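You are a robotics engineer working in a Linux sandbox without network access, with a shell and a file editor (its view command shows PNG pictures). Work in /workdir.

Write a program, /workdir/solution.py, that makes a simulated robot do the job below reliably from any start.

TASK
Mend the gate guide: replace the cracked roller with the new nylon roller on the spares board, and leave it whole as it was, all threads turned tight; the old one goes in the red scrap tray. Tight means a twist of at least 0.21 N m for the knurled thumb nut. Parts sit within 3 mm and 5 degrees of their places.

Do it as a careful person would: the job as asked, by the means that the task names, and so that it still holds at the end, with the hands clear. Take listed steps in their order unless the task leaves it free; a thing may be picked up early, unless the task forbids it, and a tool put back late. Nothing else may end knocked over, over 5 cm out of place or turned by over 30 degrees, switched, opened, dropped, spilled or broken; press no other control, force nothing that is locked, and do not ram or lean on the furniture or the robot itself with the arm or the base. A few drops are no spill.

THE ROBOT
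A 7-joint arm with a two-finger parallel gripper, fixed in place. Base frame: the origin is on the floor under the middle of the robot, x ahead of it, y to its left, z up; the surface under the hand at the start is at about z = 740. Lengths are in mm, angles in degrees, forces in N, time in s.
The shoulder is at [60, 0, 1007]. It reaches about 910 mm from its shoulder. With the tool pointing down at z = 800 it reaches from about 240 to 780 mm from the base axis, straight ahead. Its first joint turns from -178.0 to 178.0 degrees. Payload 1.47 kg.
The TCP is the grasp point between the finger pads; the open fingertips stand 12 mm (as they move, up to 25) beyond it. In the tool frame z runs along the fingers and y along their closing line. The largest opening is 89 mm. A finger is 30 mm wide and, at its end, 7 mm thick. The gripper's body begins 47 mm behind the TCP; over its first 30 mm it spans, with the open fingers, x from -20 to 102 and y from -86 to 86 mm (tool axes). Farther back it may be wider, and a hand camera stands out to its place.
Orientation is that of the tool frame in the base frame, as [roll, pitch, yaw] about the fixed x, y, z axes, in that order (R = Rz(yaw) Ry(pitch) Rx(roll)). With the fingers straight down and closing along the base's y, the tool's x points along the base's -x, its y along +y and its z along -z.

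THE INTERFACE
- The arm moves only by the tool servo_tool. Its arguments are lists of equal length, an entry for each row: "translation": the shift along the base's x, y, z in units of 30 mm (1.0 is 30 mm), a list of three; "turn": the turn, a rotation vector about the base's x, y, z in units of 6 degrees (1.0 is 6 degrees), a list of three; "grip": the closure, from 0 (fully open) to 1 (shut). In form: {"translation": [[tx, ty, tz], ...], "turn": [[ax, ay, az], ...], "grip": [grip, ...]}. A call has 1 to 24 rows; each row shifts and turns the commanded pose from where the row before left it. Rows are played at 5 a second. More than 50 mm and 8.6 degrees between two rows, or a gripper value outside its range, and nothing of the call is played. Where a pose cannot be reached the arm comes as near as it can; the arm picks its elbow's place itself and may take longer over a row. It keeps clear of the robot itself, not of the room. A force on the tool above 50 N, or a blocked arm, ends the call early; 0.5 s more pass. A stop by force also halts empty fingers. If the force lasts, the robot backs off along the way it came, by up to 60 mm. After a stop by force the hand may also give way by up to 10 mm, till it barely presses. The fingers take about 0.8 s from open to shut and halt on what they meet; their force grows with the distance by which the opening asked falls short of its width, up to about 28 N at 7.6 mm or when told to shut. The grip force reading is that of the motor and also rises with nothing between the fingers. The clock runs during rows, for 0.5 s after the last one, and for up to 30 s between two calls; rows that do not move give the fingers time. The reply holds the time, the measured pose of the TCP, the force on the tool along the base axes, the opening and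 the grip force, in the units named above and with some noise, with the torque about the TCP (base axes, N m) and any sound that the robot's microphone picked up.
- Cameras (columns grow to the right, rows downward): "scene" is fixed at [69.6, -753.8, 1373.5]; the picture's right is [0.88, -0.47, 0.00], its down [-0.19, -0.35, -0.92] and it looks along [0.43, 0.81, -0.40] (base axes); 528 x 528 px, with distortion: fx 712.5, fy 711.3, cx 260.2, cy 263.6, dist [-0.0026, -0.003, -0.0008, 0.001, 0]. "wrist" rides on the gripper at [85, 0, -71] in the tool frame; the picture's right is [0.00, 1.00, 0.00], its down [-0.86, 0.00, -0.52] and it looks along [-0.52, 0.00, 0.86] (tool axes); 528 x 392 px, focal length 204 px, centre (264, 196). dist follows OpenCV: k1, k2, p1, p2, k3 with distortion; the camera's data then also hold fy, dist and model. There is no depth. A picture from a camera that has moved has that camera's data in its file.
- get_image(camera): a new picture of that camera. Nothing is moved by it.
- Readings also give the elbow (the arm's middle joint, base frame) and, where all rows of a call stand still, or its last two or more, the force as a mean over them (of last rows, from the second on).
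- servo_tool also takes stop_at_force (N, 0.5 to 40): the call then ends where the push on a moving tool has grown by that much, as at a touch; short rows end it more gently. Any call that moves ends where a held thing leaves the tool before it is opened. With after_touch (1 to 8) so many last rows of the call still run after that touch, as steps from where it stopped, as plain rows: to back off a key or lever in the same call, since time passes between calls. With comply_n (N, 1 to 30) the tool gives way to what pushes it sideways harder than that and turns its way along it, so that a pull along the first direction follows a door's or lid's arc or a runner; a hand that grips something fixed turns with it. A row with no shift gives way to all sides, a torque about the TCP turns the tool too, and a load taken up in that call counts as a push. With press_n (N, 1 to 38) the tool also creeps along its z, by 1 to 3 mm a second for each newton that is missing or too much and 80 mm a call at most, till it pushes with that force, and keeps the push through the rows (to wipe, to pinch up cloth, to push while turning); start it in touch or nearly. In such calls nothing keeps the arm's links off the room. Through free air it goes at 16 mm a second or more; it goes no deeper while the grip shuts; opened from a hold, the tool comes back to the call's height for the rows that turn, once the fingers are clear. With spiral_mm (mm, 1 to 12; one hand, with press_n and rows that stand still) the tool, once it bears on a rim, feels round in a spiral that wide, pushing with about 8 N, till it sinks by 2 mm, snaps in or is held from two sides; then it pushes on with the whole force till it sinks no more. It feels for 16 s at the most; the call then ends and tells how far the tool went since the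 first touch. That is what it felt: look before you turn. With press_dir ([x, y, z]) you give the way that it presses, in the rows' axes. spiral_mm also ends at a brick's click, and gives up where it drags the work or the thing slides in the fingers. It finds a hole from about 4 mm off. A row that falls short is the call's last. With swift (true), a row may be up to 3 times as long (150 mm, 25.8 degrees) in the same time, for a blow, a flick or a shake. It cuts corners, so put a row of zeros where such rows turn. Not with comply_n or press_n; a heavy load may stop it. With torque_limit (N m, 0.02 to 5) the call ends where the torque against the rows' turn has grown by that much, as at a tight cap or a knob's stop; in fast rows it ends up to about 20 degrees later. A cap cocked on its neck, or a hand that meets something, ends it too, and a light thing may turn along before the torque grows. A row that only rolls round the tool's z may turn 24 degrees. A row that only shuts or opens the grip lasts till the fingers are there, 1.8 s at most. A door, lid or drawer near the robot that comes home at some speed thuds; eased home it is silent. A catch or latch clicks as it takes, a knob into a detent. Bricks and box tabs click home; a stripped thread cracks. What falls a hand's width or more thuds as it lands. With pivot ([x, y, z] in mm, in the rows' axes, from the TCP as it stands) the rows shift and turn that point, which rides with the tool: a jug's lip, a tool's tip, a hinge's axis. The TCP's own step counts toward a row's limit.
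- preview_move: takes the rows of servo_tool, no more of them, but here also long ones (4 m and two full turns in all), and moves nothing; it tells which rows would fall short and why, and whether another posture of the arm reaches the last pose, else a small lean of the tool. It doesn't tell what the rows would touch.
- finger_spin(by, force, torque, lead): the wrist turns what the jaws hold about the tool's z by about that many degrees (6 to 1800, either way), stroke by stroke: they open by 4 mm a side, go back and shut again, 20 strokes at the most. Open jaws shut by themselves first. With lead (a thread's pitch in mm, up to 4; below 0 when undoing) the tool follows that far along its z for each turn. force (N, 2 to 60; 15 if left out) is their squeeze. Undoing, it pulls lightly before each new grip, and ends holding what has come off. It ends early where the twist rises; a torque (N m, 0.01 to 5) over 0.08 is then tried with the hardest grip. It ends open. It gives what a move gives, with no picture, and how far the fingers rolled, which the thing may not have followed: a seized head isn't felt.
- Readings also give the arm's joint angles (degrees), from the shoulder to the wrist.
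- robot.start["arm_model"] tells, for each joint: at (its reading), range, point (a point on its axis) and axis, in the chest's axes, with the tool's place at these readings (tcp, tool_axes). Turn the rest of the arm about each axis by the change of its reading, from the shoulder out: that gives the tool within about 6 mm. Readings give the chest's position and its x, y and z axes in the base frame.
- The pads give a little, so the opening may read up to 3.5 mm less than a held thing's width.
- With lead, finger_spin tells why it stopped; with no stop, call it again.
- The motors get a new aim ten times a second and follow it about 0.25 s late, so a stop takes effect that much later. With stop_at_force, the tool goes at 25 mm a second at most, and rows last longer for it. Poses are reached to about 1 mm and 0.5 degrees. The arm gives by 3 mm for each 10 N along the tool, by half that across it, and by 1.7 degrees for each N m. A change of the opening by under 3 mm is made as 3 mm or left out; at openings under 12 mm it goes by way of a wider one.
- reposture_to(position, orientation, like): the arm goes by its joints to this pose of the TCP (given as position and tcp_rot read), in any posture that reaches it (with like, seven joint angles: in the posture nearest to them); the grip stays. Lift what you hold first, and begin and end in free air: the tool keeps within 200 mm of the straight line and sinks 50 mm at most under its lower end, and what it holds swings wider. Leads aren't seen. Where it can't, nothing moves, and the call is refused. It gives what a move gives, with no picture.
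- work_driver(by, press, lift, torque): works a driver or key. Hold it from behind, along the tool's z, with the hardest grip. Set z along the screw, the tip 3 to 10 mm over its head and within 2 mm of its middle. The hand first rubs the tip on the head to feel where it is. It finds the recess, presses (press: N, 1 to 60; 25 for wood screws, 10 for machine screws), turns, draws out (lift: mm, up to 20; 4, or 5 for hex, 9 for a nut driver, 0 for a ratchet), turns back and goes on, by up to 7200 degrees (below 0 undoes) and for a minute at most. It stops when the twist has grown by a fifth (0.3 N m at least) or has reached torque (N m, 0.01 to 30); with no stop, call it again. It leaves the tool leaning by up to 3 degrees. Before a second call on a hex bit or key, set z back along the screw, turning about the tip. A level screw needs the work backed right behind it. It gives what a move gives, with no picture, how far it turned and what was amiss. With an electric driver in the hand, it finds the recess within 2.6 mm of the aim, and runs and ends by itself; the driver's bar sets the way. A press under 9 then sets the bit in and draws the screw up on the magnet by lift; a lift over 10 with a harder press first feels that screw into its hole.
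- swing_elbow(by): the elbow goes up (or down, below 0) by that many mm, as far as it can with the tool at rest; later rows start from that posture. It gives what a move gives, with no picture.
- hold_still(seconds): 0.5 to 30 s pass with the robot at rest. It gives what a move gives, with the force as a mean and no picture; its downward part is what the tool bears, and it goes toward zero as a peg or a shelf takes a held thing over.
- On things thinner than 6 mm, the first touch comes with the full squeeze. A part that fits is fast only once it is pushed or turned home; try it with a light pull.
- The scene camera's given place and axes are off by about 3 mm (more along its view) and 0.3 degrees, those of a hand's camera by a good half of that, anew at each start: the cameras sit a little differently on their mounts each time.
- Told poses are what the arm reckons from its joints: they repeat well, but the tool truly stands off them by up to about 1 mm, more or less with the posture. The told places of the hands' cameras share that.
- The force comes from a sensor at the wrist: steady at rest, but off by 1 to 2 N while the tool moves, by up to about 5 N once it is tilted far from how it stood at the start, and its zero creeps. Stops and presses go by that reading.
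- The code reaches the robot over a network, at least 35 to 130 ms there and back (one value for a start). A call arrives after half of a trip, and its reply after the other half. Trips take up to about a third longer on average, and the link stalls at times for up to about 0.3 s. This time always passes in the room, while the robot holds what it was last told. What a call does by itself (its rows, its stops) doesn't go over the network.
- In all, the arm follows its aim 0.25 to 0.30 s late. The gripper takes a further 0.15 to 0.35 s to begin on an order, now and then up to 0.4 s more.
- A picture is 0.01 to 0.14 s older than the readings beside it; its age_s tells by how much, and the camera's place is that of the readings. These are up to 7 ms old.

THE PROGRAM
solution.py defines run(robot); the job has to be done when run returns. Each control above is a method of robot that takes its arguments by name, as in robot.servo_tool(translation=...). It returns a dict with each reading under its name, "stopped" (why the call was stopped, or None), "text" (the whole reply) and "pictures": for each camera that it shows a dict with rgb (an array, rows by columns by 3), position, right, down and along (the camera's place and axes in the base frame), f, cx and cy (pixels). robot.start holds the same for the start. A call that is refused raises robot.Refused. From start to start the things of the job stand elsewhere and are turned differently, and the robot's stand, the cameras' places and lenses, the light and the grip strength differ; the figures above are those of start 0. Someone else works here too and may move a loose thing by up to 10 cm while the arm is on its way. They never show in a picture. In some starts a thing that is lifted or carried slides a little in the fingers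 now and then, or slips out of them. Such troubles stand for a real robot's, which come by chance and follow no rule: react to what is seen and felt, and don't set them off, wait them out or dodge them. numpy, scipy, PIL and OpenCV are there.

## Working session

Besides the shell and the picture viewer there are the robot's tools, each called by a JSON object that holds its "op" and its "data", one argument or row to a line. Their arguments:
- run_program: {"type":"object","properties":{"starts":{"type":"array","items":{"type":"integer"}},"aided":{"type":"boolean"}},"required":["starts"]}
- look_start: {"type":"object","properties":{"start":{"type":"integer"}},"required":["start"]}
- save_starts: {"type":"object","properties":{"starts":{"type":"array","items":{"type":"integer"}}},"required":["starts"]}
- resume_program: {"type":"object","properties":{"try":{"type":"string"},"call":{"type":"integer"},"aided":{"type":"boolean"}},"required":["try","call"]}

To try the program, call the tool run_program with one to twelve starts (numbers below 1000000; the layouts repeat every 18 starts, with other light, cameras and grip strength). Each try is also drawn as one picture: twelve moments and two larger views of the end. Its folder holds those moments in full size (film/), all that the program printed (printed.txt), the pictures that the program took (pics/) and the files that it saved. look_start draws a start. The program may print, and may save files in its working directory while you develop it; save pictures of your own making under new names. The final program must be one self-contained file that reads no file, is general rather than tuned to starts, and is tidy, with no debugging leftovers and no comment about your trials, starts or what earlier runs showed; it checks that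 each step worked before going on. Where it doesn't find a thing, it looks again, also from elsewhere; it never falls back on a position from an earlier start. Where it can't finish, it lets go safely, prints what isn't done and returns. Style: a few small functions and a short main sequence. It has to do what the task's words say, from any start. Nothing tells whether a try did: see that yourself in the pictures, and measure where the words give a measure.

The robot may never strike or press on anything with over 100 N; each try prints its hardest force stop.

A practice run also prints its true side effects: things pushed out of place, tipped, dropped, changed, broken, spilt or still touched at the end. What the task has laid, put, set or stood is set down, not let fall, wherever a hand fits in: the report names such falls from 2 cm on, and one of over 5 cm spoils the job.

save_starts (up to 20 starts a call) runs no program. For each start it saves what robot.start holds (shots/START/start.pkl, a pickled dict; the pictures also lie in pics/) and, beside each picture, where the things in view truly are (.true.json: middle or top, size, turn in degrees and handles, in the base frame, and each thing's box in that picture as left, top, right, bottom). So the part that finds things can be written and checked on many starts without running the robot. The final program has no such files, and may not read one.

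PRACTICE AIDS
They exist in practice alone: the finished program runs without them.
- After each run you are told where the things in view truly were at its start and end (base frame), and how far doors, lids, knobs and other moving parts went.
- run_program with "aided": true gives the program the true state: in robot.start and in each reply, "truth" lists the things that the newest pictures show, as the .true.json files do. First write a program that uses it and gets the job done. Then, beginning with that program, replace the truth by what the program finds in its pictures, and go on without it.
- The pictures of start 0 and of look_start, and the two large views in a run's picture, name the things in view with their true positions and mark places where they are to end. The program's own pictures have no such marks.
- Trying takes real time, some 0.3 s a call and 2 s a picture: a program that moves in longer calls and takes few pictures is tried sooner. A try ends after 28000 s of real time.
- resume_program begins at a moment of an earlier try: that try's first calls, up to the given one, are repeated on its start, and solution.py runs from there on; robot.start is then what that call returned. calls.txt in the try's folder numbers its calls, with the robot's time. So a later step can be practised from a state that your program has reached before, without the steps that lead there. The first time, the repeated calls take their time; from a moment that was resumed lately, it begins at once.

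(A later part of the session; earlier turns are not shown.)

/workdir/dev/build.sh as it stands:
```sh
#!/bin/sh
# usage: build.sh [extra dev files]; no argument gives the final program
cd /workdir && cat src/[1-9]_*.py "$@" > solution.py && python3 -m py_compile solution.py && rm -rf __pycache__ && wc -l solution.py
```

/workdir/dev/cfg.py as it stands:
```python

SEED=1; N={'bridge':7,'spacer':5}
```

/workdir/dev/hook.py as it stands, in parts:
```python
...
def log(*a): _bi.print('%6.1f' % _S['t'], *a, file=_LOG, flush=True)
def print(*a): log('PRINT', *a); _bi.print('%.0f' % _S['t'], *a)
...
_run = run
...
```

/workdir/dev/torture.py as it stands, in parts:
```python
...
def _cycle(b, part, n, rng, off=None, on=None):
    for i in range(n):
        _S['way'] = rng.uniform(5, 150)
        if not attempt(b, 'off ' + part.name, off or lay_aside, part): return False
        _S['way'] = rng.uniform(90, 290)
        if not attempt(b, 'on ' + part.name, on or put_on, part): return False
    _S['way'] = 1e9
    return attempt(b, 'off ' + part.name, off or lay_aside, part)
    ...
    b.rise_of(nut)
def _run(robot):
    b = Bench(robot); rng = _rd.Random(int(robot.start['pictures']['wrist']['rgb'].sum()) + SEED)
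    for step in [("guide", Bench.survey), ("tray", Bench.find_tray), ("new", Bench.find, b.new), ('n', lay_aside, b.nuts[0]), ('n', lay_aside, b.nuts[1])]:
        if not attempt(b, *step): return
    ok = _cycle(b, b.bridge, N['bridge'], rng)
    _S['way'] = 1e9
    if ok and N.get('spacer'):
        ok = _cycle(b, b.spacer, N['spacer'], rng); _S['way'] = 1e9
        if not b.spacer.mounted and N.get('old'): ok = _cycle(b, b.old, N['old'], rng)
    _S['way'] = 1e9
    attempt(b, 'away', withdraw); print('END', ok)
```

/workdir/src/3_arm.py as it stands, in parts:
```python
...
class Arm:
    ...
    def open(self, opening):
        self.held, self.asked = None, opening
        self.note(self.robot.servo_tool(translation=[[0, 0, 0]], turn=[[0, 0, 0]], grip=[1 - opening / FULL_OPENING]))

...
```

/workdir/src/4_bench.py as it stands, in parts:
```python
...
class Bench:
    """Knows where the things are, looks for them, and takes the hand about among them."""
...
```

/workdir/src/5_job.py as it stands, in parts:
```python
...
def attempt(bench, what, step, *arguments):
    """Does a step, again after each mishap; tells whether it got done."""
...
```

{"op": "run_program", "data": {
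  "starts": [25,101,102,108,112,113,114,119,122,132,137,138],
  "aided": true
}}

```text
start 25: the program ran to its end; ended at 72 s after 44 calls; force stops 0; side effects: none; picture: runs/026_start25/film.png
truly, at the start (base frame, mm): gate guide base middle [498.0, 334.0, 789.0], turned -76.0 degrees; nylon roller middle [487.0, 378.0, 786.0], turned -76.0 degrees; roller spacer middle [487.0, 378.0, 812.0], turned -76.0 degrees; nylon roller middle [539.0, 507.0, 775.0], turned 167.0 degrees; roller spacer middle [508.0, 291.0, 812.0], turned -76.0 degrees; guide bridge middle [498.0, 334.0, 823.0], turned -76.0 degrees; knurled thumb nut middle [487.0, 378.0, 835.0], turned -76.0 degrees; knurled thumb nut middle [508.0, 291.0, 835.0], turned -76.0 degrees; cracked roller middle [508.0, 291.0, 786.0], turned -76.0 degrees; guide scrap top [569.0, 10.0, 744.0], turned -97.0 degrees
truly, at the end (base frame, mm): gate guide base middle [498.0, 334.0, 789.0], turned -76.0 degrees; nylon roller middle [487.0, 378.0, 786.0], turned -76.0 degrees; roller spacer middle [487.0, 378.0, 812.0], turned -76.0 degrees; nylon roller middle [539.0, 507.0, 775.0], turned 167.0 degrees; roller spacer middle [508.0, 291.0, 812.0], turned -76.0 degrees; guide bridge middle [498.0, 334.0, 823.0], turned -76.0 degrees; knurled thumb nut middle [487.0, 378.0, 835.0], turned -76.0 degrees; knurled thumb nut middle [508.0, 291.0, 835.0], turned -76.0 degrees; cracked roller middle [508.0, 291.0, 786.0], turned -76.0 degrees; guide scrap top [569.0, 10.0, 744.0], turned -97.0 degrees; spares board middle [582.0, 567.0, 747.0], turned -94.0 degrees; leaflet middle [800.0, 310.0, 873.0], turned -90.0 degrees

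start 101: the program ran to its end; ended at 78 s after 45 calls; force stops 0; side effects: none; picture: runs/026_start101/film.png
truly, at the start (base frame, mm): gate guide base middle [667.0, 157.0, 789.0], turned -54.0 degrees; nylon roller middle [641.0, 193.0, 786.0], turned -54.0 degrees; roller spacer middle [641.0, 193.0, 812.0], turned -54.0 degrees; nylon roller middle [750.0, 433.0, 775.0], turned 1.0 degrees; roller spacer middle [694.0, 121.0, 812.0], turned -54.0 degrees; guide bridge middle [667.0, 157.0, 823.0], turned -54.0 degrees; knurled thumb nut middle [641.0, 193.0, 835.0], turned -54.0 degrees; knurled thumb nut middle [694.0, 121.0, 835.0], turned -54.0 degrees; cracked roller middle [694.0, 121.0, 786.0], turned -54.0 degrees; guide scrap top [692.0, -71.0, 744.0], turned -97.0 degrees; spares board middle [668.0, 452.0, 747.0], turned -80.0 degrees
truly, at the end (base frame, mm): gate guide base middle [667.0, 157.0, 789.0], turned -54.0 degrees; nylon roller middle [641.0, 193.0, 786.0], turned -54.0 degrees; roller spacer middle [641.0, 193.0, 812.0], turned -54.0 degrees; nylon roller middle [750.0, 433.0, 775.0], turned 1.0 degrees; roller spacer middle [694.0, 121.0, 812.0], turned -54.0 degrees; guide bridge middle [667.0, 157.0, 823.0], turned -54.0 degrees; knurled thumb nut middle [641.0, 193.0, 835.0], turned -54.0 degrees; knurled thumb nut middle [694.0, 121.0, 835.0], turned -54.0 degrees; cracked roller middle [694.0, 121.0, 786.0], turned -54.0 degrees; guide scrap top [692.0, -71.0, 744.0], turned -97.0 degrees; spares board middle [668.0, 452.0, 747.0], turned -80.0 degrees; leaflet middle [898.0, 218.0, 873.0], turned -89.0 degrees

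start 102: the program ran to its end; ended at 75 s after 47 calls; force stops 0; side effects: none; picture: runs/026_start102/film.png
truly, at the start (base frame, mm): gate guide base middle [251.0, -466.0, 789.0], turned -175.0 degrees; nylon roller middle [296.0, -462.0, 786.0], turned -175.0 degrees; roller spacer middle [296.0, -462.0, 812.0], turned -175.0 degrees; nylon roller middle [254.0, -590.0, 760.0], turned 144.0 degrees; roller spacer middle [206.0, -469.0, 812.0], turned -175.0 degrees; guide bridge middle [251.0, -466.0, 823.0], turned -175.0 degrees; knurled thumb nut middle [296.0, -462.0, 835.0], turned -175.0 degrees; knurled thumb nut middle [206.0, -469.0, 835.0], turned -175.0 degrees; cracked roller middle [206.0, -469.0, 786.0], turned -175.0 degrees; guide scrap top [-8.0, -557.0, 744.0], turned -172.0 degrees; red scrap tray middle [-8.0, -557.0, 757.0], turned -172.0 degrees
truly, at the end (base frame, mm): gate guide base middle [251.0, -466.0, 789.0], turned -175.0 degrees; nylon roller middle [296.0, -462.0, 786.0], turned -175.0 degrees; roller spacer middle [296.0, -462.0, 812.0], turned -175.0 degrees; nylon roller middle [254.0, -590.0, 760.0], turned 144.0 degrees; roller spacer middle [206.0, -469.0, 812.0], turned -175.0 degrees; guide bridge middle [251.0, -466.0, 823.0], turned -175.0 degrees; knurled thumb nut middle [296.0, -462.0, 835.0], turned -175.0 degrees; knurled thumb nut middle [206.0, -469.0, 835.0], turned -175.0 degrees; cracked roller middle [206.0, -469.0, 786.0], turned -175.0 degrees; guide scrap top [-8.0, -557.0, 744.0], turned -172.0 degrees; leaflet middle [260.0, -750.0, 873.0], turned 180.0 degrees; spares board middle [508.0, -534.0, 747.0], turned -178.0 degrees; red scrap tray middle [-8.0, -557.0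, 757.0], turned -172.0 degrees

start 108: the program ran to its end; ended at 76 s after 45 calls; force stops 0; side effects: none; picture: runs/026_start108/film.png
truly, at the start (base frame, mm): gate guide base middle [610.0, 250.0, 789.0], turned -60.0 degrees; nylon roller middle [587.0, 289.0, 786.0], turned -60.0 degrees; roller spacer middle [587.0, 289.0, 812.0], turned -60.0 degrees; nylon roller middle [633.0, 547.0, 775.0], turned -29.0 degrees; roller spacer middle [632.0, 211.0, 812.0], turned -60.0 degrees; guide bridge middle [610.0, 250.0, 823.0], turned -60.0 degrees; knurled thumb nut middle [587.0, 289.0, 835.0], turned -60.0 degrees; knurled thumb nut middle [632.0, 211.0, 835.0], turned -60.0 degrees; cracked roller middle [632.0, 211.0, 786.0], turned -60.0 degrees; guide scrap top [664.0, 22.0, 744.0], turned -82.0 degrees
truly, at the end (base frame, mm): gate guide base middle [610.0, 250.0, 789.0], turned -60.0 degrees; nylon roller middle [587.0, 289.0, 786.0], turned -60.0 degrees; roller spacer middle [587.0, 289.0, 812.0], turned -60.0 degrees; nylon roller middle [633.0, 547.0, 775.0], turned -29.0 degrees; roller spacer middle [632.0, 211.0, 812.0], turned -60.0 degrees; guide bridge middle [610.0, 250.0, 823.0], turned -60.0 degrees; knurled thumb nut middle [587.0, 289.0, 835.0], turned -60.0 degrees; knurled thumb nut middle [632.0, 211.0, 835.0], turned -60.0 degrees; cracked roller middle [632.0, 211.0, 786.0], turned -60.0 degrees; guide scrap top [664.0, 22.0, 744.0], turned -82.0 degrees; spares board middle [673.0, 550.0, 747.0], turned -98.0 degrees; leaflet middle [900.0, 310.0, 873.0], turned -90.0 degrees

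start 112: the program ran to its end; ended at 77 s after 47 calls; force stops 0; side effects: none; picture: runs/026_start112/film.png
truly, at the start (base frame, mm): gate guide base middle [534.0, 249.0, 789.0], turned -106.0 degrees; nylon roller middle [547.0, 293.0, 786.0], turned -106.0 degrees; roller spacer middle [547.0, 293.0, 812.0], turned -106.0 degrees; nylon roller middle [518.0, 543.0, 775.0], turned 48.0 degrees; guide bridge middle [534.0, 249.0, 823.0], turned -106.0 degrees; knurled thumb nut middle [547.0, 293.0, 835.0], turned -106.0 degrees; knurled thumb nut middle [522.0, 206.0, 835.0], turned -106.0 degrees; cracked roller middle [522.0, 206.0, 786.0], turned -106.0 degrees; guide scrap top [576.0, -35.0, 744.0], turned -71.0 degrees
truly, at the end (base frame, mm): gate guide base middle [534.0, 249.0, 789.0], turned -106.0 degrees; nylon roller middle [547.0, 293.0, 786.0], turned -106.0 degrees; roller spacer middle [547.0, 293.0, 812.0], turned -106.0 degrees; nylon roller middle [518.0, 543.0, 775.0], turned 48.0 degrees; guide bridge middle [534.0, 249.0, 823.0], turned -106.0 degrees; knurled thumb nut middle [547.0, 293.0, 835.0], turned -106.0 degrees; knurled thumb nut middle [522.0, 206.0, 835.0], turned -106.0 degrees; cracked roller middle [522.0, 206.0, 786.0], turned -106.0 degrees; guide scrap top [576.0, -35.0, 744.0], turned -71.0 degrees; spares board middle [590.0, 520.0, 747.0], turned -90.0 degrees

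start 113: the program ran to its end; ended at 87 s after 51 calls; force stops 0; side effects: none; picture: runs/026_start113/film.png
truly, at the start (base frame, mm): gate guide base middle [190.0, -486.0, 789.0], turned -116.0 degrees; nylon roller middle [210.0, -446.0, 786.0], turned -116.0 degrees; roller spacer middle [210.0, -446.0, 812.0], turned -116.0 degrees; nylon roller middle [330.0, -583.0, 760.0], turned -148.0 degrees; roller spacer middle [170.0, -526.0, 812.0], turned -116.0 degrees; guide bridge middle [190.0, -486.0, 823.0], turned -116.0 degrees; knurled thumb nut middle [210.0, -446.0, 835.0], turned -116.0 degrees; knurled thumb nut middle [170.0, -526.0, 835.0], turned -116.0 degrees; cracked roller middle [170.0, -526.0, 786.0], turned -116.0 degrees; guide scrap top [-14.0, -527.0, 744.0], turned 171.0 degrees; spares board middle [492.0, -525.0, 747.0], turned 175.0 degrees
truly, at the end (base frame, mm): gate guide base middle [190.0, -486.0, 789.0], turned -116.0 degrees; nylon roller middle [210.0, -446.0, 786.0], turned -116.0 degrees; roller spacer middle [210.0, -446.0, 812.0], turned -116.0 degrees; nylon roller middle [330.0, -583.0, 760.0], turned -148.0 degrees; roller spacer middle [170.0, -526.0, 812.0], turned -116.0 degrees; guide bridge middle [190.0, -486.0, 823.0], turned -116.0 degrees; knurled thumb nut middle [210.0, -446.0, 835.0], turned -116.0 degrees; knurled thumb nut middle [170.0, -526.0, 835.0], turned -116.0 degrees; cracked roller middle [170.0, -526.0, 786.0], turned -116.0 degrees; guide scrap top [-14.0, -527.0, 744.0], turned 171.0 degrees; spares board middle [492.0, -525.0, 747.0], turned 175.0 degrees; leaflet middle [248.0, -750.0, 873.0], turned -180.0 degrees; red scrap tray middle [-14.0,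 -527.0, 757.0], turned 171.0 degrees

start 114: the program ran to its end; ended at 81 s after 46 calls; force stops 0; side effects: none; picture: runs/026_start114/film.png
truly, at the start (base frame, mm): gate guide base middle [595.0, 207.0, 789.0], turned -126.0 degrees; nylon roller middle [621.0, 244.0, 786.0], turned -126.0 degrees; roller spacer middle [621.0, 244.0, 812.0], turned -126.0 degrees; nylon roller middle [574.0, 523.0, 775.0], turned 46.0 degrees; roller spacer middle [568.0, 171.0, 812.0], turned -126.0 degrees; guide bridge middle [595.0, 207.0, 823.0], turned -126.0 degrees; knurled thumb nut middle [621.0, 244.0, 835.0], turned -126.0 degrees; knurled thumb nut middle [568.0, 171.0, 835.0], turned -126.0 degrees; cracked roller middle [568.0, 171.0, 786.0], turned -126.0 degrees; guide scrap top [613.0, -14.0, 744.0], turned -76.0 degrees; red scrap tray middle [613.0, -14.0, 757.0], turned -76.0 degrees
truly, at the end (base frame, mm): gate guide base middle [595.0, 207.0, 789.0], turned -126.0 degrees; nylon roller middle [621.0, 244.0, 786.0], turned -126.0 degrees; roller spacer middle [621.0, 244.0, 812.0], turned -126.0 degrees; nylon roller middle [574.0, 523.0, 775.0], turned 46.0 degrees; roller spacer middle [568.0, 171.0, 812.0], turned -126.0 degrees; guide bridge middle [595.0, 207.0, 823.0], turned -126.0 degrees; knurled thumb nut middle [621.0, 244.0, 835.0], turned -126.0 degrees; knurled thumb nut middle [568.0, 171.0, 835.0], turned -126.0 degrees; cracked roller middle [568.0, 171.0, 786.0], turned -126.0 degrees; spares board middle [614.0, 524.0, 747.0], turned -101.0 degrees

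start 119: the program ran to its end; ended at 78 s after 48 calls; force stops 0; side effects: none; picture: runs/026_start119/film.png
truly, at the start (base frame, mm): gate guide base middle [667.0, 157.0, 789.0], turned -54.0 degrees; nylon roller middle [641.0, 193.0, 786.0], turned -54.0 degrees; roller spacer middle [641.0, 193.0, 812.0], turned -54.0 degrees; nylon roller middle [750.0, 433.0, 775.0], turned 1.0 degrees; roller spacer middle [694.0, 121.0, 812.0], turned -54.0 degrees; guide bridge middle [667.0, 157.0, 823.0], turned -54.0 degrees; knurled thumb nut middle [641.0, 193.0, 835.0], turned -54.0 degrees; knurled thumb nut middle [694.0, 121.0, 835.0], turned -54.0 degrees; cracked roller middle [694.0, 121.0, 786.0], turned -54.0 degrees; guide scrap top [692.0, -71.0, 744.0], turned -97.0 degrees
truly, at the end (base frame, mm): gate guide base middle [667.0, 157.0, 789.0], turned -54.0 degrees; nylon roller middle [641.0, 193.0, 786.0], turned -54.0 degrees; roller spacer middle [641.0, 193.0, 812.0], turned -54.0 degrees; nylon roller middle [750.0, 433.0, 775.0], turned 1.0 degrees; roller spacer middle [694.0, 121.0, 812.0], turned -54.0 degrees; guide bridge middle [667.0, 157.0, 823.0], turned -54.0 degrees; knurled thumb nut middle [641.0, 193.0, 835.0], turned -54.0 degrees; knurled thumb nut middle [694.0, 121.0, 835.0], turned -54.0 degrees; cracked roller middle [694.0, 121.0, 786.0], turned -54.0 degrees; guide scrap top [692.0, -71.0, 744.0], turned -97.0 degrees; spares board middle [668.0, 452.0, 747.0], turned -80.0 degrees; leaflet middle [898.0, 218.0, 873.0], turned -89.0 degrees

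start 122: the program ran to its end; ended at 77 s after 47 calls; force stops 0; side effects: none; picture: runs/026_start122/film.png
truly, at the start (base frame, mm): gate guide base middle [539.0, -394.0, 789.0], turned -154.0 degrees; nylon roller middle [580.0, -374.0, 786.0], turned -154.0 degrees; roller spacer middle [580.0, -374.0, 812.0], turned -154.0 degrees; nylon roller middle [655.0, -218.0, 775.0], turned 158.0 degrees; roller spacer middle [499.0, -413.0, 812.0], turned -154.0 degrees; guide bridge middle [539.0, -394.0, 823.0], turned -154.0 degrees; knurled thumb nut middle [580.0, -374.0, 835.0], turned -154.0 degrees; knurled thumb nut middle [499.0, -413.0, 835.0], turned -154.0 degrees; cracked roller middle [499.0, -413.0, 786.0], turned -154.0 degrees; guide scrap top [407.0, -578.0, 744.0], turned -145.0 degrees
truly, at the end (base frame, mm): gate guide base middle [539.0, -394.0, 789.0], turned -154.0 degrees; nylon roller middle [580.0, -374.0, 786.0], turned -154.0 degrees; roller spacer middle [580.0, -374.0, 812.0], turned -154.0 degrees; nylon roller middle [655.0, -218.0, 775.0], turned 158.0 degrees; guide bridge middle [539.0, -394.0, 823.0], turned -154.0 degrees; knurled thumb nut middle [580.0, -374.0, 835.0], turned -154.0 degrees; spares board middle [749.0, -189.0, 747.0], turned -146.0 degrees; leaflet middle [749.0, -523.0, 873.0], turned -135.0 degrees

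start 132: the program ran to its end; ended at 81 s after 47 calls; force stops 0; side effects: none; picture: runs/026_start132/film.png
truly, at the start (base frame, mm): gate guide base middle [595.0, 207.0, 789.0], turned -126.0 degrees; nylon roller middle [621.0, 244.0, 786.0], turned -126.0 degrees; roller spacer middle [621.0, 244.0, 812.0], turned -126.0 degrees; nylon roller middle [574.0, 523.0, 775.0], turned 46.0 degrees; roller spacer middle [568.0, 171.0, 812.0], turned -126.0 degrees; guide bridge middle [595.0, 207.0, 823.0], turned -126.0 degrees; knurled thumb nut middle [621.0, 244.0, 835.0], turned -126.0 degrees; knurled thumb nut middle [568.0, 171.0, 835.0], turned -126.0 degrees; cracked roller middle [568.0, 171.0, 786.0], turned -126.0 degrees; guide scrap top [613.0, -14.0, 744.0], turned -76.0 degrees
truly, at the end (base frame, mm): gate guide base middle [595.0, 207.0, 789.0], turned -126.0 degrees; nylon roller middle [621.0, 244.0, 786.0], turned -126.0 degrees; roller spacer middle [621.0, 244.0, 812.0], turned -126.0 degrees; nylon roller middle [574.0, 523.0, 775.0], turned 46.0 degrees; roller spacer middle [568.0, 171.0, 812.0], turned -126.0 degrees; guide bridge middle [595.0, 207.0, 823.0], turned -126.0 degrees; knurled thumb nut middle [621.0, 244.0, 835.0], turned -126.0 degrees; knurled thumb nut middle [568.0, 171.0, 835.0], turned -126.0 degrees; cracked roller middle [568.0, 171.0, 786.0], turned -126.0 degrees; spares board middle [614.0, 524.0, 747.0], turned -101.0 degrees; leaflet middle [845.0, 240.0, 873.0], turned -90.0 degrees

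start 137: the program ran to its end; ended at 82 s after 48 calls; force stops 0; side effects: none; picture: runs/026_start137/film.png
truly, at the start (base frame, mm): gate guide base middle [667.0, 157.0, 789.0], turned -54.0 degrees; nylon roller middle [641.0, 193.0, 786.0], turned -54.0 degrees; roller spacer middle [641.0, 193.0, 812.0], turned -54.0 degrees; nylon roller middle [750.0, 433.0, 775.0], turned 1.0 degrees; roller spacer middle [694.0, 121.0, 812.0], turned -54.0 degrees; guide bridge middle [667.0, 157.0, 823.0], turned -54.0 degrees; knurled thumb nut middle [641.0, 193.0, 835.0], turned -54.0 degrees; knurled thumb nut middle [694.0, 121.0, 835.0], turned -54.0 degrees; cracked roller middle [694.0, 121.0, 786.0], turned -54.0 degrees; guide scrap top [692.0, -71.0, 744.0], turned -97.0 degrees; red scrap tray middle [692.0, -71.0, 757.0], turned -97.0 degrees
truly, at the end (base frame, mm): gate guide base middle [667.0, 157.0, 789.0], turned -54.0 degrees; nylon roller middle [641.0, 193.0, 786.0], turned -54.0 degrees; roller spacer middle [641.0, 193.0, 812.0], turned -54.0 degrees; nylon roller middle [750.0, 433.0, 775.0], turned 1.0 degrees; roller spacer middle [694.0, 121.0, 812.0], turned -54.0 degrees; guide bridge middle [667.0, 157.0, 823.0], turned -54.0 degrees; knurled thumb nut middle [641.0, 193.0, 835.0], turned -54.0 degrees; knurled thumb nut middle [694.0, 121.0, 835.0], turned -54.0 degrees; cracked roller middle [694.0, 121.0, 786.0], turned -54.0 degrees; guide scrap top [692.0, -71.0, 744.0], turned -97.0 degrees; spares board middle [668.0, 452.0, 747.0], turned -80.0 degrees; leaflet middle [898.0, 218.0, 873.0], turned -89.0 degrees

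start 138: the program ran to its end; ended at 75 s after 44 calls; force stops 0; side effects: none; picture: runs/026_start138/film.png
truly, at the start (base frame, mm): gate guide base middle [251.0, -466.0, 789.0], turned -175.0 degrees; nylon roller middle [296.0, -462.0, 786.0], turned -175.0 degrees; roller spacer middle [296.0, -462.0, 812.0], turned -175.0 degrees; nylon roller middle [254.0, -590.0, 760.0], turned 144.0 degrees; roller spacer middle [206.0, -469.0, 812.0], turned -175.0 degrees; guide bridge middle [251.0, -466.0, 823.0], turned -175.0 degrees; knurled thumb nut middle [296.0, -462.0, 835.0], turned -175.0 degrees; knurled thumb nut middle [206.0, -469.0, 835.0], turned -175.0 degrees; cracked roller middle [206.0, -469.0, 786.0], turned -175.0 degrees; guide scrap top [-8.0, -557.0, 744.0], turned -172.0 degrees
truly, at the end (base frame, mm): gate guide base middle [251.0, -466.0, 789.0], turned -175.0 degrees; nylon roller middle [296.0, -462.0, 786.0], turned -175.0 degrees; roller spacer middle [296.0, -462.0, 812.0], turned -175.0 degrees; nylon roller middle [254.0, -590.0, 760.0], turned 144.0 degrees; roller spacer middle [206.0, -469.0, 812.0], turned -175.0 degrees; guide bridge middle [251.0, -466.0, 823.0], turned -175.0 degrees; knurled thumb nut middle [296.0, -462.0, 835.0], turned -175.0 degrees; knurled thumb nut middle [206.0, -469.0, 835.0], turned -175.0 degrees; cracked roller middle [206.0, -469.0, 786.0], turned -175.0 degrees; guide scrap top [-8.0, -557.0, 744.0], turned -172.0 degrees; leaflet middle [260.0, -750.0, 873.0], turned -180.0 degrees; spares board middle [508.0, -534.0, 747.0], turned -178.0 degrees; red scrap tray middle [-8.0, -557.0, 757.0], turned -172.0 degrees
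```

```bash
cd /workdir && cat > dev/sv.py <<'E'
import sys,re,pickle,glob,numpy as np
for run in sys.argv[1:]:
    T=open(run+'/log.txt').read().split('\n')
    tr={}
    for f in sorted(glob.glob(run+'/p*.pkl')):
        p=pickle.load(open(f,'rb'))
        for t in p['truth'] or []:
            if 'centre' in t: tr.setdefault(t['name'],{})[tuple(t['centre'])]=t
    th={a:b for a,b,c in p['things']}
    def err(a,k):
        if th[a] is None: return a+' NONE'
        return '%s %.1f'%(a[:5],min(np.hypot(*(np.array(c[:2])-th[a][:2])) for n in tr if k in n for c in tr[n]))
    qs=[re.search(r'fit (\w+ \d).*q (\S+)',l).groups() for l in T if ' fit ' in l]
    print(run.split('/')[-1],'pics',len(glob.glob(run+'/p*.pkl')),err('guide','base'),err('cracked roller','cracked'),err('tray','red scrap'),err('new roller','nylon'),err('placard','leaflet'),
      'g3',[q for a,q in qs if a=='grey 3'],'g4',[q for a,q in qs if a=='grey 4'],'g1',min([q for a,q in qs if a=='grey 1'] or ['']),'b1',min([q for a,q in qs if a=='brass 1'] or ['']),'red',[q for a,q in qs if a=='red 1'],
      'hyp',max([l.split()[-1] for l in T if ' hyp ' in l] or ['']),[l[7:60] for l in T if 'PRINT' in l])
E
python3 dev/sv.py runs/026_* | tr -d "'"
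```

```text
026_start101 pics 15 guide 1.3 crack 0.8 tray 2.7 new r 1.0 placa 27.1 g3 [0.61] g4 [0.66] g1 0.76 b1 0.78 red [0.51, 0.31, 0.84, 0.43] hyp 0.91 []
026_start102 pics 16 guide 1.7 crack 1.9 tray 2.1 new r 1.8 placa 21.7 g3 [0.32, 0.19, 0.54, 0.39, 0.13, 0.38, 0.28, 0.45, 0.79] g4 [0.66] g1 0.71 b1 0.85 red [0.62, 0.55, 0.84, 0.19] hyp 0.94 []
026_start108 pics 15 guide 1.1 crack 0.6 tray 0.6 new r 0.9 placa 28.8 g3 [0.59] g4 [0.68] g1 0.78 b1 0.82 red [0.48, 0.64, 0.83, 0.42] hyp 0.88 []
026_start112 pics 16 guide 1.1 crack 1.4 tray 1.1 new r 2.1 placa 25.3 g3 [0.30, 0.58, 0.34, 0.53, 0.27, 0.59] g4 [0.60] g1 0.74 b1 0.71 red [0.66, 0.22, 0.78, 0.41] hyp 0.79 []
026_start113 pics 17 guide 1.5 crack 2.1 tray 3.3 new r 0.9 placa 27.5 g3 [0.65, 0.41, 0.45, 0.18, 0.14, 0.21, 0.83] g4 [0.64] g1 0.65 b1 0.77 red [0.59, 0.52, 0.77, 0.20] hyp 0.93 []
026_start114 pics 15 guide 1.2 crack 1.2 tray 2.3 new r 1.1 placa 23.9 g3 [0.50, 0.53, 0.77] g4 [0.63] g1 0.77 b1 0.72 red [0.48, 0.61, 0.83, 0.43] hyp 0.88 []
026_start119 pics 16 guide 1.5 crack 0.9 tray 1.2 new r 1.1 placa 26.5 g3 [0.70, 0.25, 0.15, 0.63] g4 [0.67] g1 0.78 b1 0.86 red [0.54, 0.58, 0.83, 0.44] hyp 0.91 []
026_start122 pics 16 guide 1.1 crack 1.5 tray 1.9 new r 0.9 placa 22.0 g3 [0.30, 0.04, 0.67, 0.27, 0.14, 0.00, 0.65] g4 [0.64] g1 0.75 b1 0.73 red [0.62, 0.45, 0.78, 0.42] hyp 0.88 []
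026_start132 pics 16 guide 0.9 crack 1.6 tray 2.0 new r 1.1 placa 24.2 g3 [0.55, 0.09, 0.38, 0.14, 0.72, 0.25, 0.00, 0.00, 0.29, 0.58, 0.67] g4 [0.63] g1 0.81 b1 0.65 red [0.48, 0.54, 0.83, 0.42] hyp 0.86 []
026_start137 pics 16 guide 0.6 crack 1.5 tray 0.6 new r 1.7 placa 27.4 g3 [0.60, 0.73, 0.14, 0.14, 0.00, 0.44, 0.19, 0.91, 0.65] g4 [0.68] g1 0.74 b1 0.85 red [0.45, 0.54, 0.87, 0.43] hyp 0.89 []
026_start138 pics 15 guide 0.8 crack 0.7 tray 2.2 new r 1.4 placa 24.7 g3 [0.55, 0.42, 0.20, 0.28, 0.44] g4 [0.64] g1 0.69 b1 0.73 red [0.61, 0.47, 0.85, 0.43] hyp 0.84 []
026_start25 pics 15 guide 0.8 crack 0.7 tray 0.8 new r 0.6 placa 27.3 g3 [0.46] g4 [0.64] g1 0.69 b1 0.84 red [0.61, 0.14, 0.82, 0.19] hyp 0.88 []
```

```bash
cd /workdir && python3 - <<'E'
s=open('dev/torture.py').read()
i=s.index('def _run(robot):')
s=s[:i]+'''def _run(robot):
    b = Bench(robot); rng = _rd.Random(int(robot.start['pictures']['wrist']['rgb'].sum()) + SEED)
    def job():
        for step in [("guide", Bench.survey), ("tray", Bench.find_tray), ("new", Bench.find, b.new), ('n', lay_aside, b.nuts[0])]:
            if not attempt(b, *step): return False
        if not _cycle(b, b.nuts[1], N.get('nut', 0), rng, on=_nut_on): return False
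        for key, part in (('bridge', b.bridge), ('spacer', b.spacer)):
            if not _cycle(b, part, N.get(key, 0), rng): return False
        if N.get('old') and not _cycle(b, b.old, N['old'], rng): return False
        if N.get('new'):
            if not attempt(b, 'scrap', scrap, b.old) or not attempt(b, 'on', put_on, b.new): return False
            return _cycle(b, b.new, N['new'], rng)
        return True
    ok = job(); _S['way'] = 1e9
    attempt(b, 'away', withdraw); print('END', ok)
'''
open('dev/torture.py','w').write(s)
E
echo; echo "SEED=1; N={'nut':3,'spacer':3,'new':3}" > dev/cfg.py; dev/build.sh dev/hook.py dev/cfg.py dev/torture.py; cat dev/dr.py
```

```text
1243 solution.py
import sys,re
for run in sys.argv[1:]:
    print('==',run); line=''; ex=0
    for l in open(run+'/log.txt'):
        if 'DROP' in l: print(line); line='%s DROP %s'%(l.split()[0],re.sub(r'\s+',' ',l.split('DROP')[1].strip()).replace('.','')); ex=0
        elif not line: continue
        elif ' pic ' in l and ('examine' in l or 'overview' in l):
            if not ex: p0=l.split()[2]
            ex+=1
        elif '< find ' in l:
            p=[round(float(v)) for v in re.search(r'\[(.*?)\]',l).group(1).split()]; m=re.search(r'TRUTH (\[.*?\]) (\S+) (\S+)',l)
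            t=[round(v) for v in eval(m.group(1))]+[round(float(m.group(2))),int(m.group(3))] if m else None
            ok=t and max(abs(p[i]-t[i]) for i in range(3))<=3 and t[4]%180<3
            line+=' F%s'%(ex if ex>2 else '')+('' if ok else '(p%s %s/%s)'%(p0,p,t)); ex=0
        elif '> nudge' in l: line+=' N'
        elif '< set_down' in l: line+=' down'
        elif '< slide_on' in l: line+=' on'
        elif 'PRINT' in l and "don't hold it" not in l: line+=' !%s %s!'%(l.split()[0],l.split(':')[-1].strip()[:22])
    print(line)
```

{"op": "run_program", "data": {
  "starts": [101,114,113,122],
  "aided": true
}}

```text
start 101: the program ran to its end; ended at 1482 s after 619 calls; force stops 0; side effects: guide nut0 on the floor; picture: runs/027_start101/film.png
truly, at the start (base frame, mm): gate guide base middle [667.0, 157.0, 789.0], turned -54.0 degrees; nylon roller middle [641.0, 193.0, 786.0], turned -54.0 degrees; roller spacer middle [641.0, 193.0, 812.0], turned -54.0 degrees; nylon roller middle [750.0, 433.0, 775.0], turned 1.0 degrees; roller spacer middle [694.0, 121.0, 812.0], turned -54.0 degrees; guide bridge middle [667.0, 157.0, 823.0], turned -54.0 degrees; knurled thumb nut middle [641.0, 193.0, 835.0], turned -54.0 degrees; knurled thumb nut middle [694.0, 121.0, 835.0], turned -54.0 degrees; cracked roller middle [694.0, 121.0, 786.0], turned -54.0 degrees; guide scrap top [692.0, -71.0, 744.0], turned -97.0 degrees; spares board middle [668.0, 452.0, 747.0], turned -80.0 degrees
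truly, at the end (base frame, mm): gate guide base middle [668.0, 158.0, 789.0], turned -54.0 degrees; nylon roller middle [641.0, 194.0, 786.0], turned -54.0 degrees; roller spacer middle [641.0, 194.0, 812.0], turned -54.0 degrees; nylon roller middle [750.0, 433.0, 775.0], turned 1.0 degrees; roller spacer middle [694.0, 121.0, 812.0], turned -54.0 degrees; guide bridge middle [668.0, 158.0, 823.0], turned -54.0 degrees; knurled thumb nut middle [572.0, -19.0, 748.0], turned -115.0 degrees; cracked roller middle [694.0, 121.0, 786.0], turned -54.0 degrees; guide scrap top [692.0, -71.0, 744.0], turned -97.0 degrees
527 off thumb nut: the fingers don't hold it
640 on thumb nut: the fingers don't hold it
812 off thumb nut: the fingers don't hold it
882 off thumb nut: it has moved
990 on thumb nut: the fingers don't hold it
1112 on thumb nut: it isn't to be seen
1232 on thumb nut: it isn't to be seen
1363 on thumb nut: it isn't to be seen
1480 on thumb nut: it isn't to be seen
1482 END False

start 114: the program ran to its end; ended at 1346 s after 515 calls; force stops 0; side effects: guide nut1 on the floor; picture: runs/027_start114/film.png
truly, at the start (base frame, mm): gate guide base middle [595.0, 207.0, 789.0], turned -126.0 degrees; nylon roller middle [621.0, 244.0, 786.0], turned -126.0 degrees; roller spacer middle [621.0, 244.0, 812.0], turned -126.0 degrees; nylon roller middle [574.0, 523.0, 775.0], turned 46.0 degrees; roller spacer middle [568.0, 171.0, 812.0], turned -126.0 degrees; guide bridge middle [595.0, 207.0, 823.0], turned -126.0 degrees; knurled thumb nut middle [621.0, 244.0, 835.0], turned -126.0 degrees; knurled thumb nut middle [568.0, 171.0, 835.0], turned -126.0 degrees; cracked roller middle [568.0, 171.0, 786.0], turned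 -126.0 degrees; guide scrap top [613.0, -14.0, 744.0], turned -76.0 degrees; red scrap tray middle [613.0, -14.0, 757.0], turned -76.0 degrees
truly, at the end (base frame, mm): gate guide base middle [594.0, 207.0, 789.0], turned -126.0 degrees; nylon roller middle [621.0, 243.0, 786.0], turned -126.0 degrees; roller spacer middle [621.0, 243.0, 812.0], turned -126.0 degrees; nylon roller middle [574.0, 523.0, 775.0], turned 46.0 degrees; roller spacer middle [568.0, 170.0, 812.0], turned -126.0 degrees; guide bridge middle [594.0, 207.0, 823.0], turned -126.0 degrees; knurled thumb nut middle [548.0, 368.0, 748.0], turned 173.0 degrees; cracked roller middle [568.0, 170.0, 786.0], turned -126.0 degrees; guide scrap top [613.0, -14.0, 744.0], turned -76.0 degrees; red scrap tray middle [613.0, -14.0, 757.0], turned -76.0 degrees
575 off thumb nut: the fingers don't hold it
865 off thumb nut: the fingers don't hold it
983 off thumb nut: it isn't to be seen
1102 off thumb nut: it isn't to be seen
1224 off thumb nut: it isn't to be seen
1344 off thumb nut: it isn't to be seen
1346 END False

start 113: the program ran to its end; ended at 1298 s after 559 calls; force stops 0; side effects: none; picture: runs/027_start113/film.png
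truly, at the start (base frame, mm): gate guide base middle [190.0, -486.0, 789.0], turned -116.0 degrees; nylon roller middle [210.0, -446.0, 786.0], turned -116.0 degrees; roller spacer middle [210.0, -446.0, 812.0], turned -116.0 degrees; nylon roller middle [330.0, -583.0, 760.0], turned -148.0 degrees; roller spacer middle [170.0, -526.0, 812.0], turned -116.0 degrees; guide bridge middle [190.0, -486.0, 823.0], turned -116.0 degrees; knurled thumb nut middle [210.0, -446.0, 835.0], turned -116.0 degrees; knurled thumb nut middle [170.0, -526.0, 835.0], turned -116.0 degrees; cracked roller middle [170.0, -526.0, 786.0], turned -116.0 degrees; guide scrap top [-14.0, -527.0, 744.0], turned 171.0 degrees; spares board middle [492.0, -525.0, 747.0], turned 175.0 degrees
truly, at the end (base frame, mm): gate guide base middle [190.0, -486.0, 789.0], turned -116.0 degrees; nylon roller middle [210.0, -445.0, 786.0], turned -113.0 degrees; roller spacer middle [210.0, -445.0, 812.0], turned -119.0 degrees; nylon roller middle [330.0, -583.0, 760.0], turned -148.0 degrees; roller spacer middle [171.0, -526.0, 812.0], turned -116.0 degrees; guide bridge middle [190.0, -486.0, 823.0], turned -116.0 degrees; knurled thumb nut middle [198.0, -276.0, 755.0], turned 68.0 degrees; knurled thumb nut middle [89.0, -424.0, 748.0], turned 113.0 degrees; cracked roller middle [171.0, -526.0, 786.0], turned -116.0 degrees; guide scrap top [-14.0, -527.0, 744.0], turned 171.0 degrees; red scrap tray middle [-14.0, -527.0, 757.0], turned 171.0 degrees
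567 off thumb nut: the fingers don't hold it
702 off thumb nut: the fingers don't hold it
863 off thumb nut: the fingers don't hold it
974 off thumb nut: it isn't to be seen
1080 off thumb nut: it isn't to be seen
1188 off thumb nut: it isn't to be seen
1297 off thumb nut: it isn't to be seen
1298 END False

start 122: the program ran to its end; ended at 1054 s after 393 calls; force stops 0; side effects: guide nut1 on the floor; picture: runs/027_start122/film.png
truly, at the start (base frame, mm): gate guide base middle [539.0, -394.0, 789.0], turned -154.0 degrees; nylon roller middle [580.0, -374.0, 786.0], turned -154.0 degrees; roller spacer middle [580.0, -374.0, 812.0], turned -154.0 degrees; nylon roller middle [655.0, -218.0, 775.0], turned 158.0 degrees; roller spacer middle [499.0, -413.0, 812.0], turned -154.0 degrees; guide bridge middle [539.0, -394.0, 823.0], turned -154.0 degrees; knurled thumb nut middle [580.0, -374.0, 835.0], turned -154.0 degrees; knurled thumb nut middle [499.0, -413.0, 835.0], turned -154.0 degrees; cracked roller middle [499.0, -413.0, 786.0], turned -154.0 degrees; guide scrap top [407.0, -578.0, 744.0], turned -145.0 degrees
truly, at the end (base frame, mm): gate guide base middle [539.0, -394.0, 789.0], turned -154.0 degrees; nylon roller middle [580.0, -374.0, 786.0], turned -154.0 degrees; roller spacer middle [580.0, -374.0, 812.0], turned -154.0 degrees; nylon roller middle [655.0, -218.0, 775.0], turned 158.0 degrees; roller spacer middle [499.0, -413.0, 812.0], turned -154.0 degrees; guide bridge middle [539.0, -393.0, 823.0], turned -154.0 degrees; knurled thumb nut middle [572.0, -218.0, 748.0], turned -103.0 degrees; cracked roller middle [499.0, -413.0, 786.0], turned -154.0 degrees
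573 off thumb nut: the fingers don't hold it
693 off thumb nut: it isn't to be seen
811 off thumb nut: it isn't to be seen
933 off thumb nut: it isn't to be seen
1052 off thumb nut: it isn't to be seen
1054 END False
```

```bash
cd /workdir; python3 dev/dr.py runs/027_*
```

```text
== runs/027_start101

525.4 DROP thumb nut at [-75 -54 862] F8 down F
638.6 DROP thumb nut at [-44 -1 876] F12 on
810.2 DROP thumb nut at [-86 -77 795] F10(p49 [533, 142, 745, 0, 180]/[534, 141, 752, 5, 45]) !881.8 it has moved! F8(p60 [533, 140, 751, 0, 0]/[534, 141, 752, 5, 45]) down F(p69 [491, 175, 751, 0, 0]/[493, 177, 752, 7, 45])
988.5 DROP thumb nut at [-45 -0 875] !1112.3 it isn't to be seen! !1232.3 it isn't to be seen! !1363.0 it isn't to be seen! !1480.3 it isn't to be seen! !1482.1 1482.1 PRINT END False!
== runs/027_start113

565.5 DROP thumb nut at [-70 -65 814] F8 down F on
700.9 DROP thumb nut at [-70 -63 824] F10(p38 [90, -378, 755, 224, -90]/[88, -380, 755, -47, 90]) down F on
861.5 DROP thumb nut at [-63 -46 869] !974.5 it isn't to be seen! !1080.5 it isn't to be seen! !1187.8 it isn't to be seen! !1296.6 it isn't to be seen! !1298.1 1298.1 PRINT END False!
== runs/027_start114

573.4 DROP thumb nut at [-70 62 857] F8 down F on
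863.4 DROP thumb nut at [-76 78 828] !982.6 it isn't to be seen! !1101.8 it isn't to be seen! !1223.9 it isn't to be seen! !1344.4 it isn't to be seen! !1346.2 1346.2 PRINT END False!
== runs/027_start122

571.4 DROP thumb nut at [-69 53 873] !692.6 it isn't to be seen! !810.6 it isn't to be seen! !932.7 it isn't to be seen! !1052.5 it isn't to be seen! !1054.1 1054.1 PRINT END False!
```

```bash
cd /workdir && python3 -c "import mujoco" 2>&1 | tail -1; python3 - <<'E'
import glob,re
for run in sorted(glob.glob('/workdir/runs/0[012]*_start*')):
    try: T=open(run+'/log.txt').read().split('\n')
    except: continue
    for i,l in enumerate(T):
        if "don't hold it" in l and not any('DROP' in x for x in T[i-4:i]):
            print('==',run.split('/')[-1],l[:70])
            for x in [x for x in T[i-14:i] if ' #' in x][-3:]: print('   ',re.sub(r'\s+',' ',x)[:175])
            nx=[x for x in T[i:] if '< find ' in x]
            if nx: print('   ',re.sub(r'\s+',' ',nx[0])[:150])
E
```

```text
== 008_start0  783.0 PRINT put on the spacer: the fingers don't hold it
     779.7 #290 servo_ 1 [482.5, 296.0, 766.8] [179.5, -0.1, -59.9] F [0.5, -0.5, 0.1] Mz 0.02 w 24.0 j [-6, 4, 92] 
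     781.1 #291 servo_ 3 [482.6, 295.8, 788.3] [179.9, 0.2, -59.9] F [0.5, -0.4, -0.1] Mz 0.02 w 24.0 j [-6, 4, 92] 
     783.0 #292 servo_ 15 [535.7, 265.2, 842.9] [-179.8, -0.2, -59.9] F [0.6, -0.3, 0.0] Mz 0.02 w 0.0 j [-8, 4, 86] stopped in row 7: the held thing left the tool; the commanded 
     793.0 < find spacer[516.51 276.17 747.25 0. 0. ] = None TRUTH [516.0, 276.0, 746.0] -85.0 0 cpu 0.6
== 012_start1  797.3 PRINT put on the bridge: the fingers don't hold it
     793.4 #285 servo_ 4 5 [446.2, 65.0, 766.1] [-179.6, 0.0, 9.6] F [0.0, 0.7, -0.1] Mz 0.0 w 51.7 j [-1, 1, -1] 
     795.4 #286 servo_ 1 [446.3, 65.1, 766.4] [-179.6, -0.1, 9.6] F [0.1, 0.6, 0.2] Mz -0.01 w 32.0 j [-1, 1, -1] 
     797.3 #287 servo_ 5 9 [446.5, 65.0, 789.2] [179.7, 0.0, 9.6] F [0.1, 0.8, -0.1] Mz 0.0 w 0.0 j [-1, 0, 0] stopped in row 5: the held thing left the tool; the commanded pose i
     806.2 < find bridge[445.36 66.3 744. 9.04 0. ] = None TRUTH [445.0, 65.0, 744.0] -171.0 0 cpu 1.2
== 012_start10  517.2 PRINT take off the thumb nut: the fingers don't hold it
     511.3 #116 servo_ 2 9 [546.6, 256.4, 880.9] [179.7, -0.6, -146.1] F [0.2, 0.1, -0.2] Mz 0.0 w 29.2 j [44, -21, -172] 
     515.9 #117 servo_ 20 [456.6, 156.8, 794.7] [-179.9, -0.5, 84.0] F [0.0, 0.2, 0.0] Mz 0.0 w 29.2 j [24, -7, -58] 
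     517.2 #118 servo_ 11 2.5 [456.5, 157.2, 783.7] [-179.8, -0.5, 84.1] F [0.0, 0.2, 0.6] Mz 0.0 w 0.0 j [23, -8, -57] stopped in row 4: the held thing left the tool; the command
     526.4 < find thumb nut[442.23 156.53 751. 0. 0. ] = None TRUTH [442.0, 158.0, 748.0] 162.0 0 cpu 1.6
== 013_start2 1014.9 PRINT put on the bridge: the fingers don't hold it
    1009.8 #397 servo_ 1 [346.0, 392.1, 766.6] [179.9, 0.1, 54.3] F [0.1, -0.2, 1.1] Mz -0.01 w 31.9 j [0, -1, 0] 
    1011.7 #398 servo_ 5 9 [346.0, 392.2, 789.0] [179.9, 0.2, 54.3] F [0.3, -0.1, -3.1] Mz -0.02 w 31.9 j [1, -1, 0] 
    1014.9 #399 servo_ 13 [505.9, 408.2, 873.5] [-179.8, -0.1, 93.8] F [0.9, -0.3, -0.5] Mz -0.01 w 0.0 j [4, -2, -50] stopped in row 13: the held thing left the tool; the command
    1031.9 < find bridge[395.28 400.37 744. 111.31 0. ] = None TRUTH [395.0, 401.0, 744.0] -69.0 180 cpu 2.3
== 013_start9  727.0 PRINT take off the bridge: the fingers don't hold it
     723.2 #156 servo_ 1 [585.4, 321.2, 845.1] [-179.9, 0.0, 85.3] F [-0.5, -0.8, -0.1] Mz -0.02 w 32.0 j [22, -15, -45] 
     724.8 #157 servo_ 5 9 [585.1, 320.8, 866.1] [180.0, 0.0, 85.3] F [-0.4, -1.1, -3.0] Mz 0.0 w 32.0 j [22, -14, -45] 
     727.0 #159 servo_ 2 9 [585.1, 320.5, 874.0] [180.0, 0.0, 85.3] F [-0.7, -1.3, -0.5] Mz -0.01 w 0.0 j [22, -14, -46] stopped in row 2: the held thing left the tool; the comman
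     860.8 < find bridge[872.96 164.39 750.99 -0.01 0. ] = None TRUTH [585.0, 320.0, 823.0] -95.0 0 cpu 15.4
== 018_start4  909.2 PRINT on bridge: the fingers don't hold it
     904.2 #360 servo_ 1 [389.9, 203.3, 766.4] [179.9, 0.2, 91.9] F [-2.3, -0.7, 4.0] Mz -0.09 w 32.1 j [54, -27, -41] 
     906.2 #361 servo_ 5 9 [390.0, 202.5, 789.1] [179.9, 0.2, 91.9] F [0.3, -0.3, -2.9] Mz -0.01 w 32.1 j [61, -17, -48] 
     909.2 #362 servo_ 12 [534.1, 250.8, 874.3] [-179.9, -0.2, 74.8] F [0.1, -0.3, 0.0] Mz -0.01 w 0.0 j [50, -24, -30] stopped in row 12: the held thing left the tool; the comman
     926.4 < find bridge[436.01 289.09 744. 69.28 0. ] = None TRUTH [437.0, 288.0, 744.0] -111.0 180 cpu 4.5
== 019_start13  794.8 PRINT on bridge: the fingers don't hold it
     789.1 #248 servo_ 1 [350.5, 397.3, 766.4] [179.8, -0.3, 94.3] F [-0.8, -0.2, 0.7] Mz -0.01 w 32.0 j [39, -30, -19] 
     790.9 #249 servo_ 5 9 [351.0, 396.7, 789.7] [-179.8, -0.1, 94.3] F [0.0, -0.4, -2.3] Mz -0.01 w 32.0 j [42, -27, -22] 
     794.8 #250 servo_ 16 [541.3, 310.8, 874.4] [180.0, -0.4, 59.7] F [-0.3, -0.2, 0.4] Mz -0.01 w 0.0 j [34, -19, -15] stopped in row 16: the held thing left the tool; the comman
     811.0 < find bridge[458.24 362.04 744. 62.29 0. ] = None TRUTH [459.0, 363.0, 744.0] -118.0 180 cpu 4.6
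== 021_start21  820.3 PRINT put on the bridge: the fingers don't hold it
     817.8 #254 servo_ 1 [385.5, 308.7, 766.2] [-179.9, 0.0, 12.9] F [0.4, -0.1, -0.8] Mz 0.01 w 32.0 j [1, 0, 31] 
     819.7 #255 servo_ 5 9 [386.0, 308.8, 789.1] [-179.8, 0.0, 12.9] F [0.1, -0.4, -0.6] Mz 0.02 w 32.0 j [1, 0, 30] 
     820.3 #256 servo_ 14 [392.0, 306.4, 787.6] [179.7, -0.1, 15.4] F [0.0, -0.3, -0.7] Mz 0.02 w 0.0 j [1, -1, 28] stopped in row 1: the held thing left the tool; the commanded p
     858.2 < find bridge[385.93 308.61 744. 11.96 0. ] = None TRUTH [388.0, 309.0, 744.0] -168.0 0 cpu 2.8
== 021_start21  876.5 PRINT put on the bridge: the fingers don't hold it
     872.5 #291 servo_ 1 [385.4, 309.4, 766.2] [-180.0, -0.2, 12.0] F [-0.1, -0.6, 1.0] Mz 0.06 w 32.0 j [-5, 3, 30] 
     874.4 #292 servo_ 5 9 [386.0, 309.4, 788.9] [-180.0, -0.1, 12.0] F [0.2, -0.5, -3.4] Mz 0.01 w 32.0 j [-5, 2, 30] 
     876.5 #293 servo_ 14 [468.9, 282.5, 849.8] [-179.9, 0.2, 43.1] F [0.1, -0.4, -0.7] Mz 0.03 w 0.0 j [-3, 1, -9] stopped in row 8: the held thing left the tool; the commanded p
     923.9 < find bridge[442.13 302.3 744. 60.62 0. ] = None TRUTH [444.0, 302.0, 744.0] -119.0 0 cpu 3.5
== 021_start22  791.9 PRINT put on the new roller: the fingers don't hold it
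     782.1 #214 servo_ 1 [518.9, 542.9, 798.6] [180.0, -7.1, 44.3] F [0.3, 0.7, -0.4] Mz 0.0 w 40.0 j [38, -38, 22] 
     788.5 #216 servo_ 3 9 [518.6, 543.3, 810.5] [180.0, -7.1, 44.3] F [-0.1, 0.7, -1.1] Mz -0.01 w 40.0 j [38, -38, 22] 
     791.9 #217 servo_ 14 [343.3, 362.3, 810.2] [180.0, -7.1, 52.1] F [-0.2, 0.5, -0.8] Mz 0.0 w 0.0 j [59, -32, 23] stopped in row 14: the held thing left the tool; the commanded
     861.9 < find new roller[377.09 374.57 760. 0. 0. ] = None TRUTH [377.0, 375.0, 760.0] 58.0 0 cpu 4.5
== 021_start33  785.6 PRINT put on the new roller: the fingers don't hold it
     783.0 #239 servo_ 2 [651.8, 236.8, 884.2] [-179.7, 0.2, 82.5] F [0.8, 0.1, -1.2] Mz 0.02 w 39.4 j [-2, 1, -61] 
     784.4 #240 servo_ 24 4 [651.5, 235.5, 882.4] [179.6, 0.2, 82.5] F [0.8, -0.7, -0.4] Mz 0.02 w 39.4 j [-2, 1, -61] stopped in row 3: the force on the tool changed by as much a
     785.6 #241 servo_ 1 9 [652.1, 237.3, 884.8] [-179.7, 0.2, 82.5] F [1.2, 0.4, -0.8] Mz 0.03 w 28.9 j [-2, 1, -61] stopped in row 1: the held thing left the tool; the commanded
     916.7 < find new roller[445.89 109.23 760. 77.75 90. ] = None TRUTH [448.0, 110.0, 760.0] -12.0 90 cpu 25.3
```

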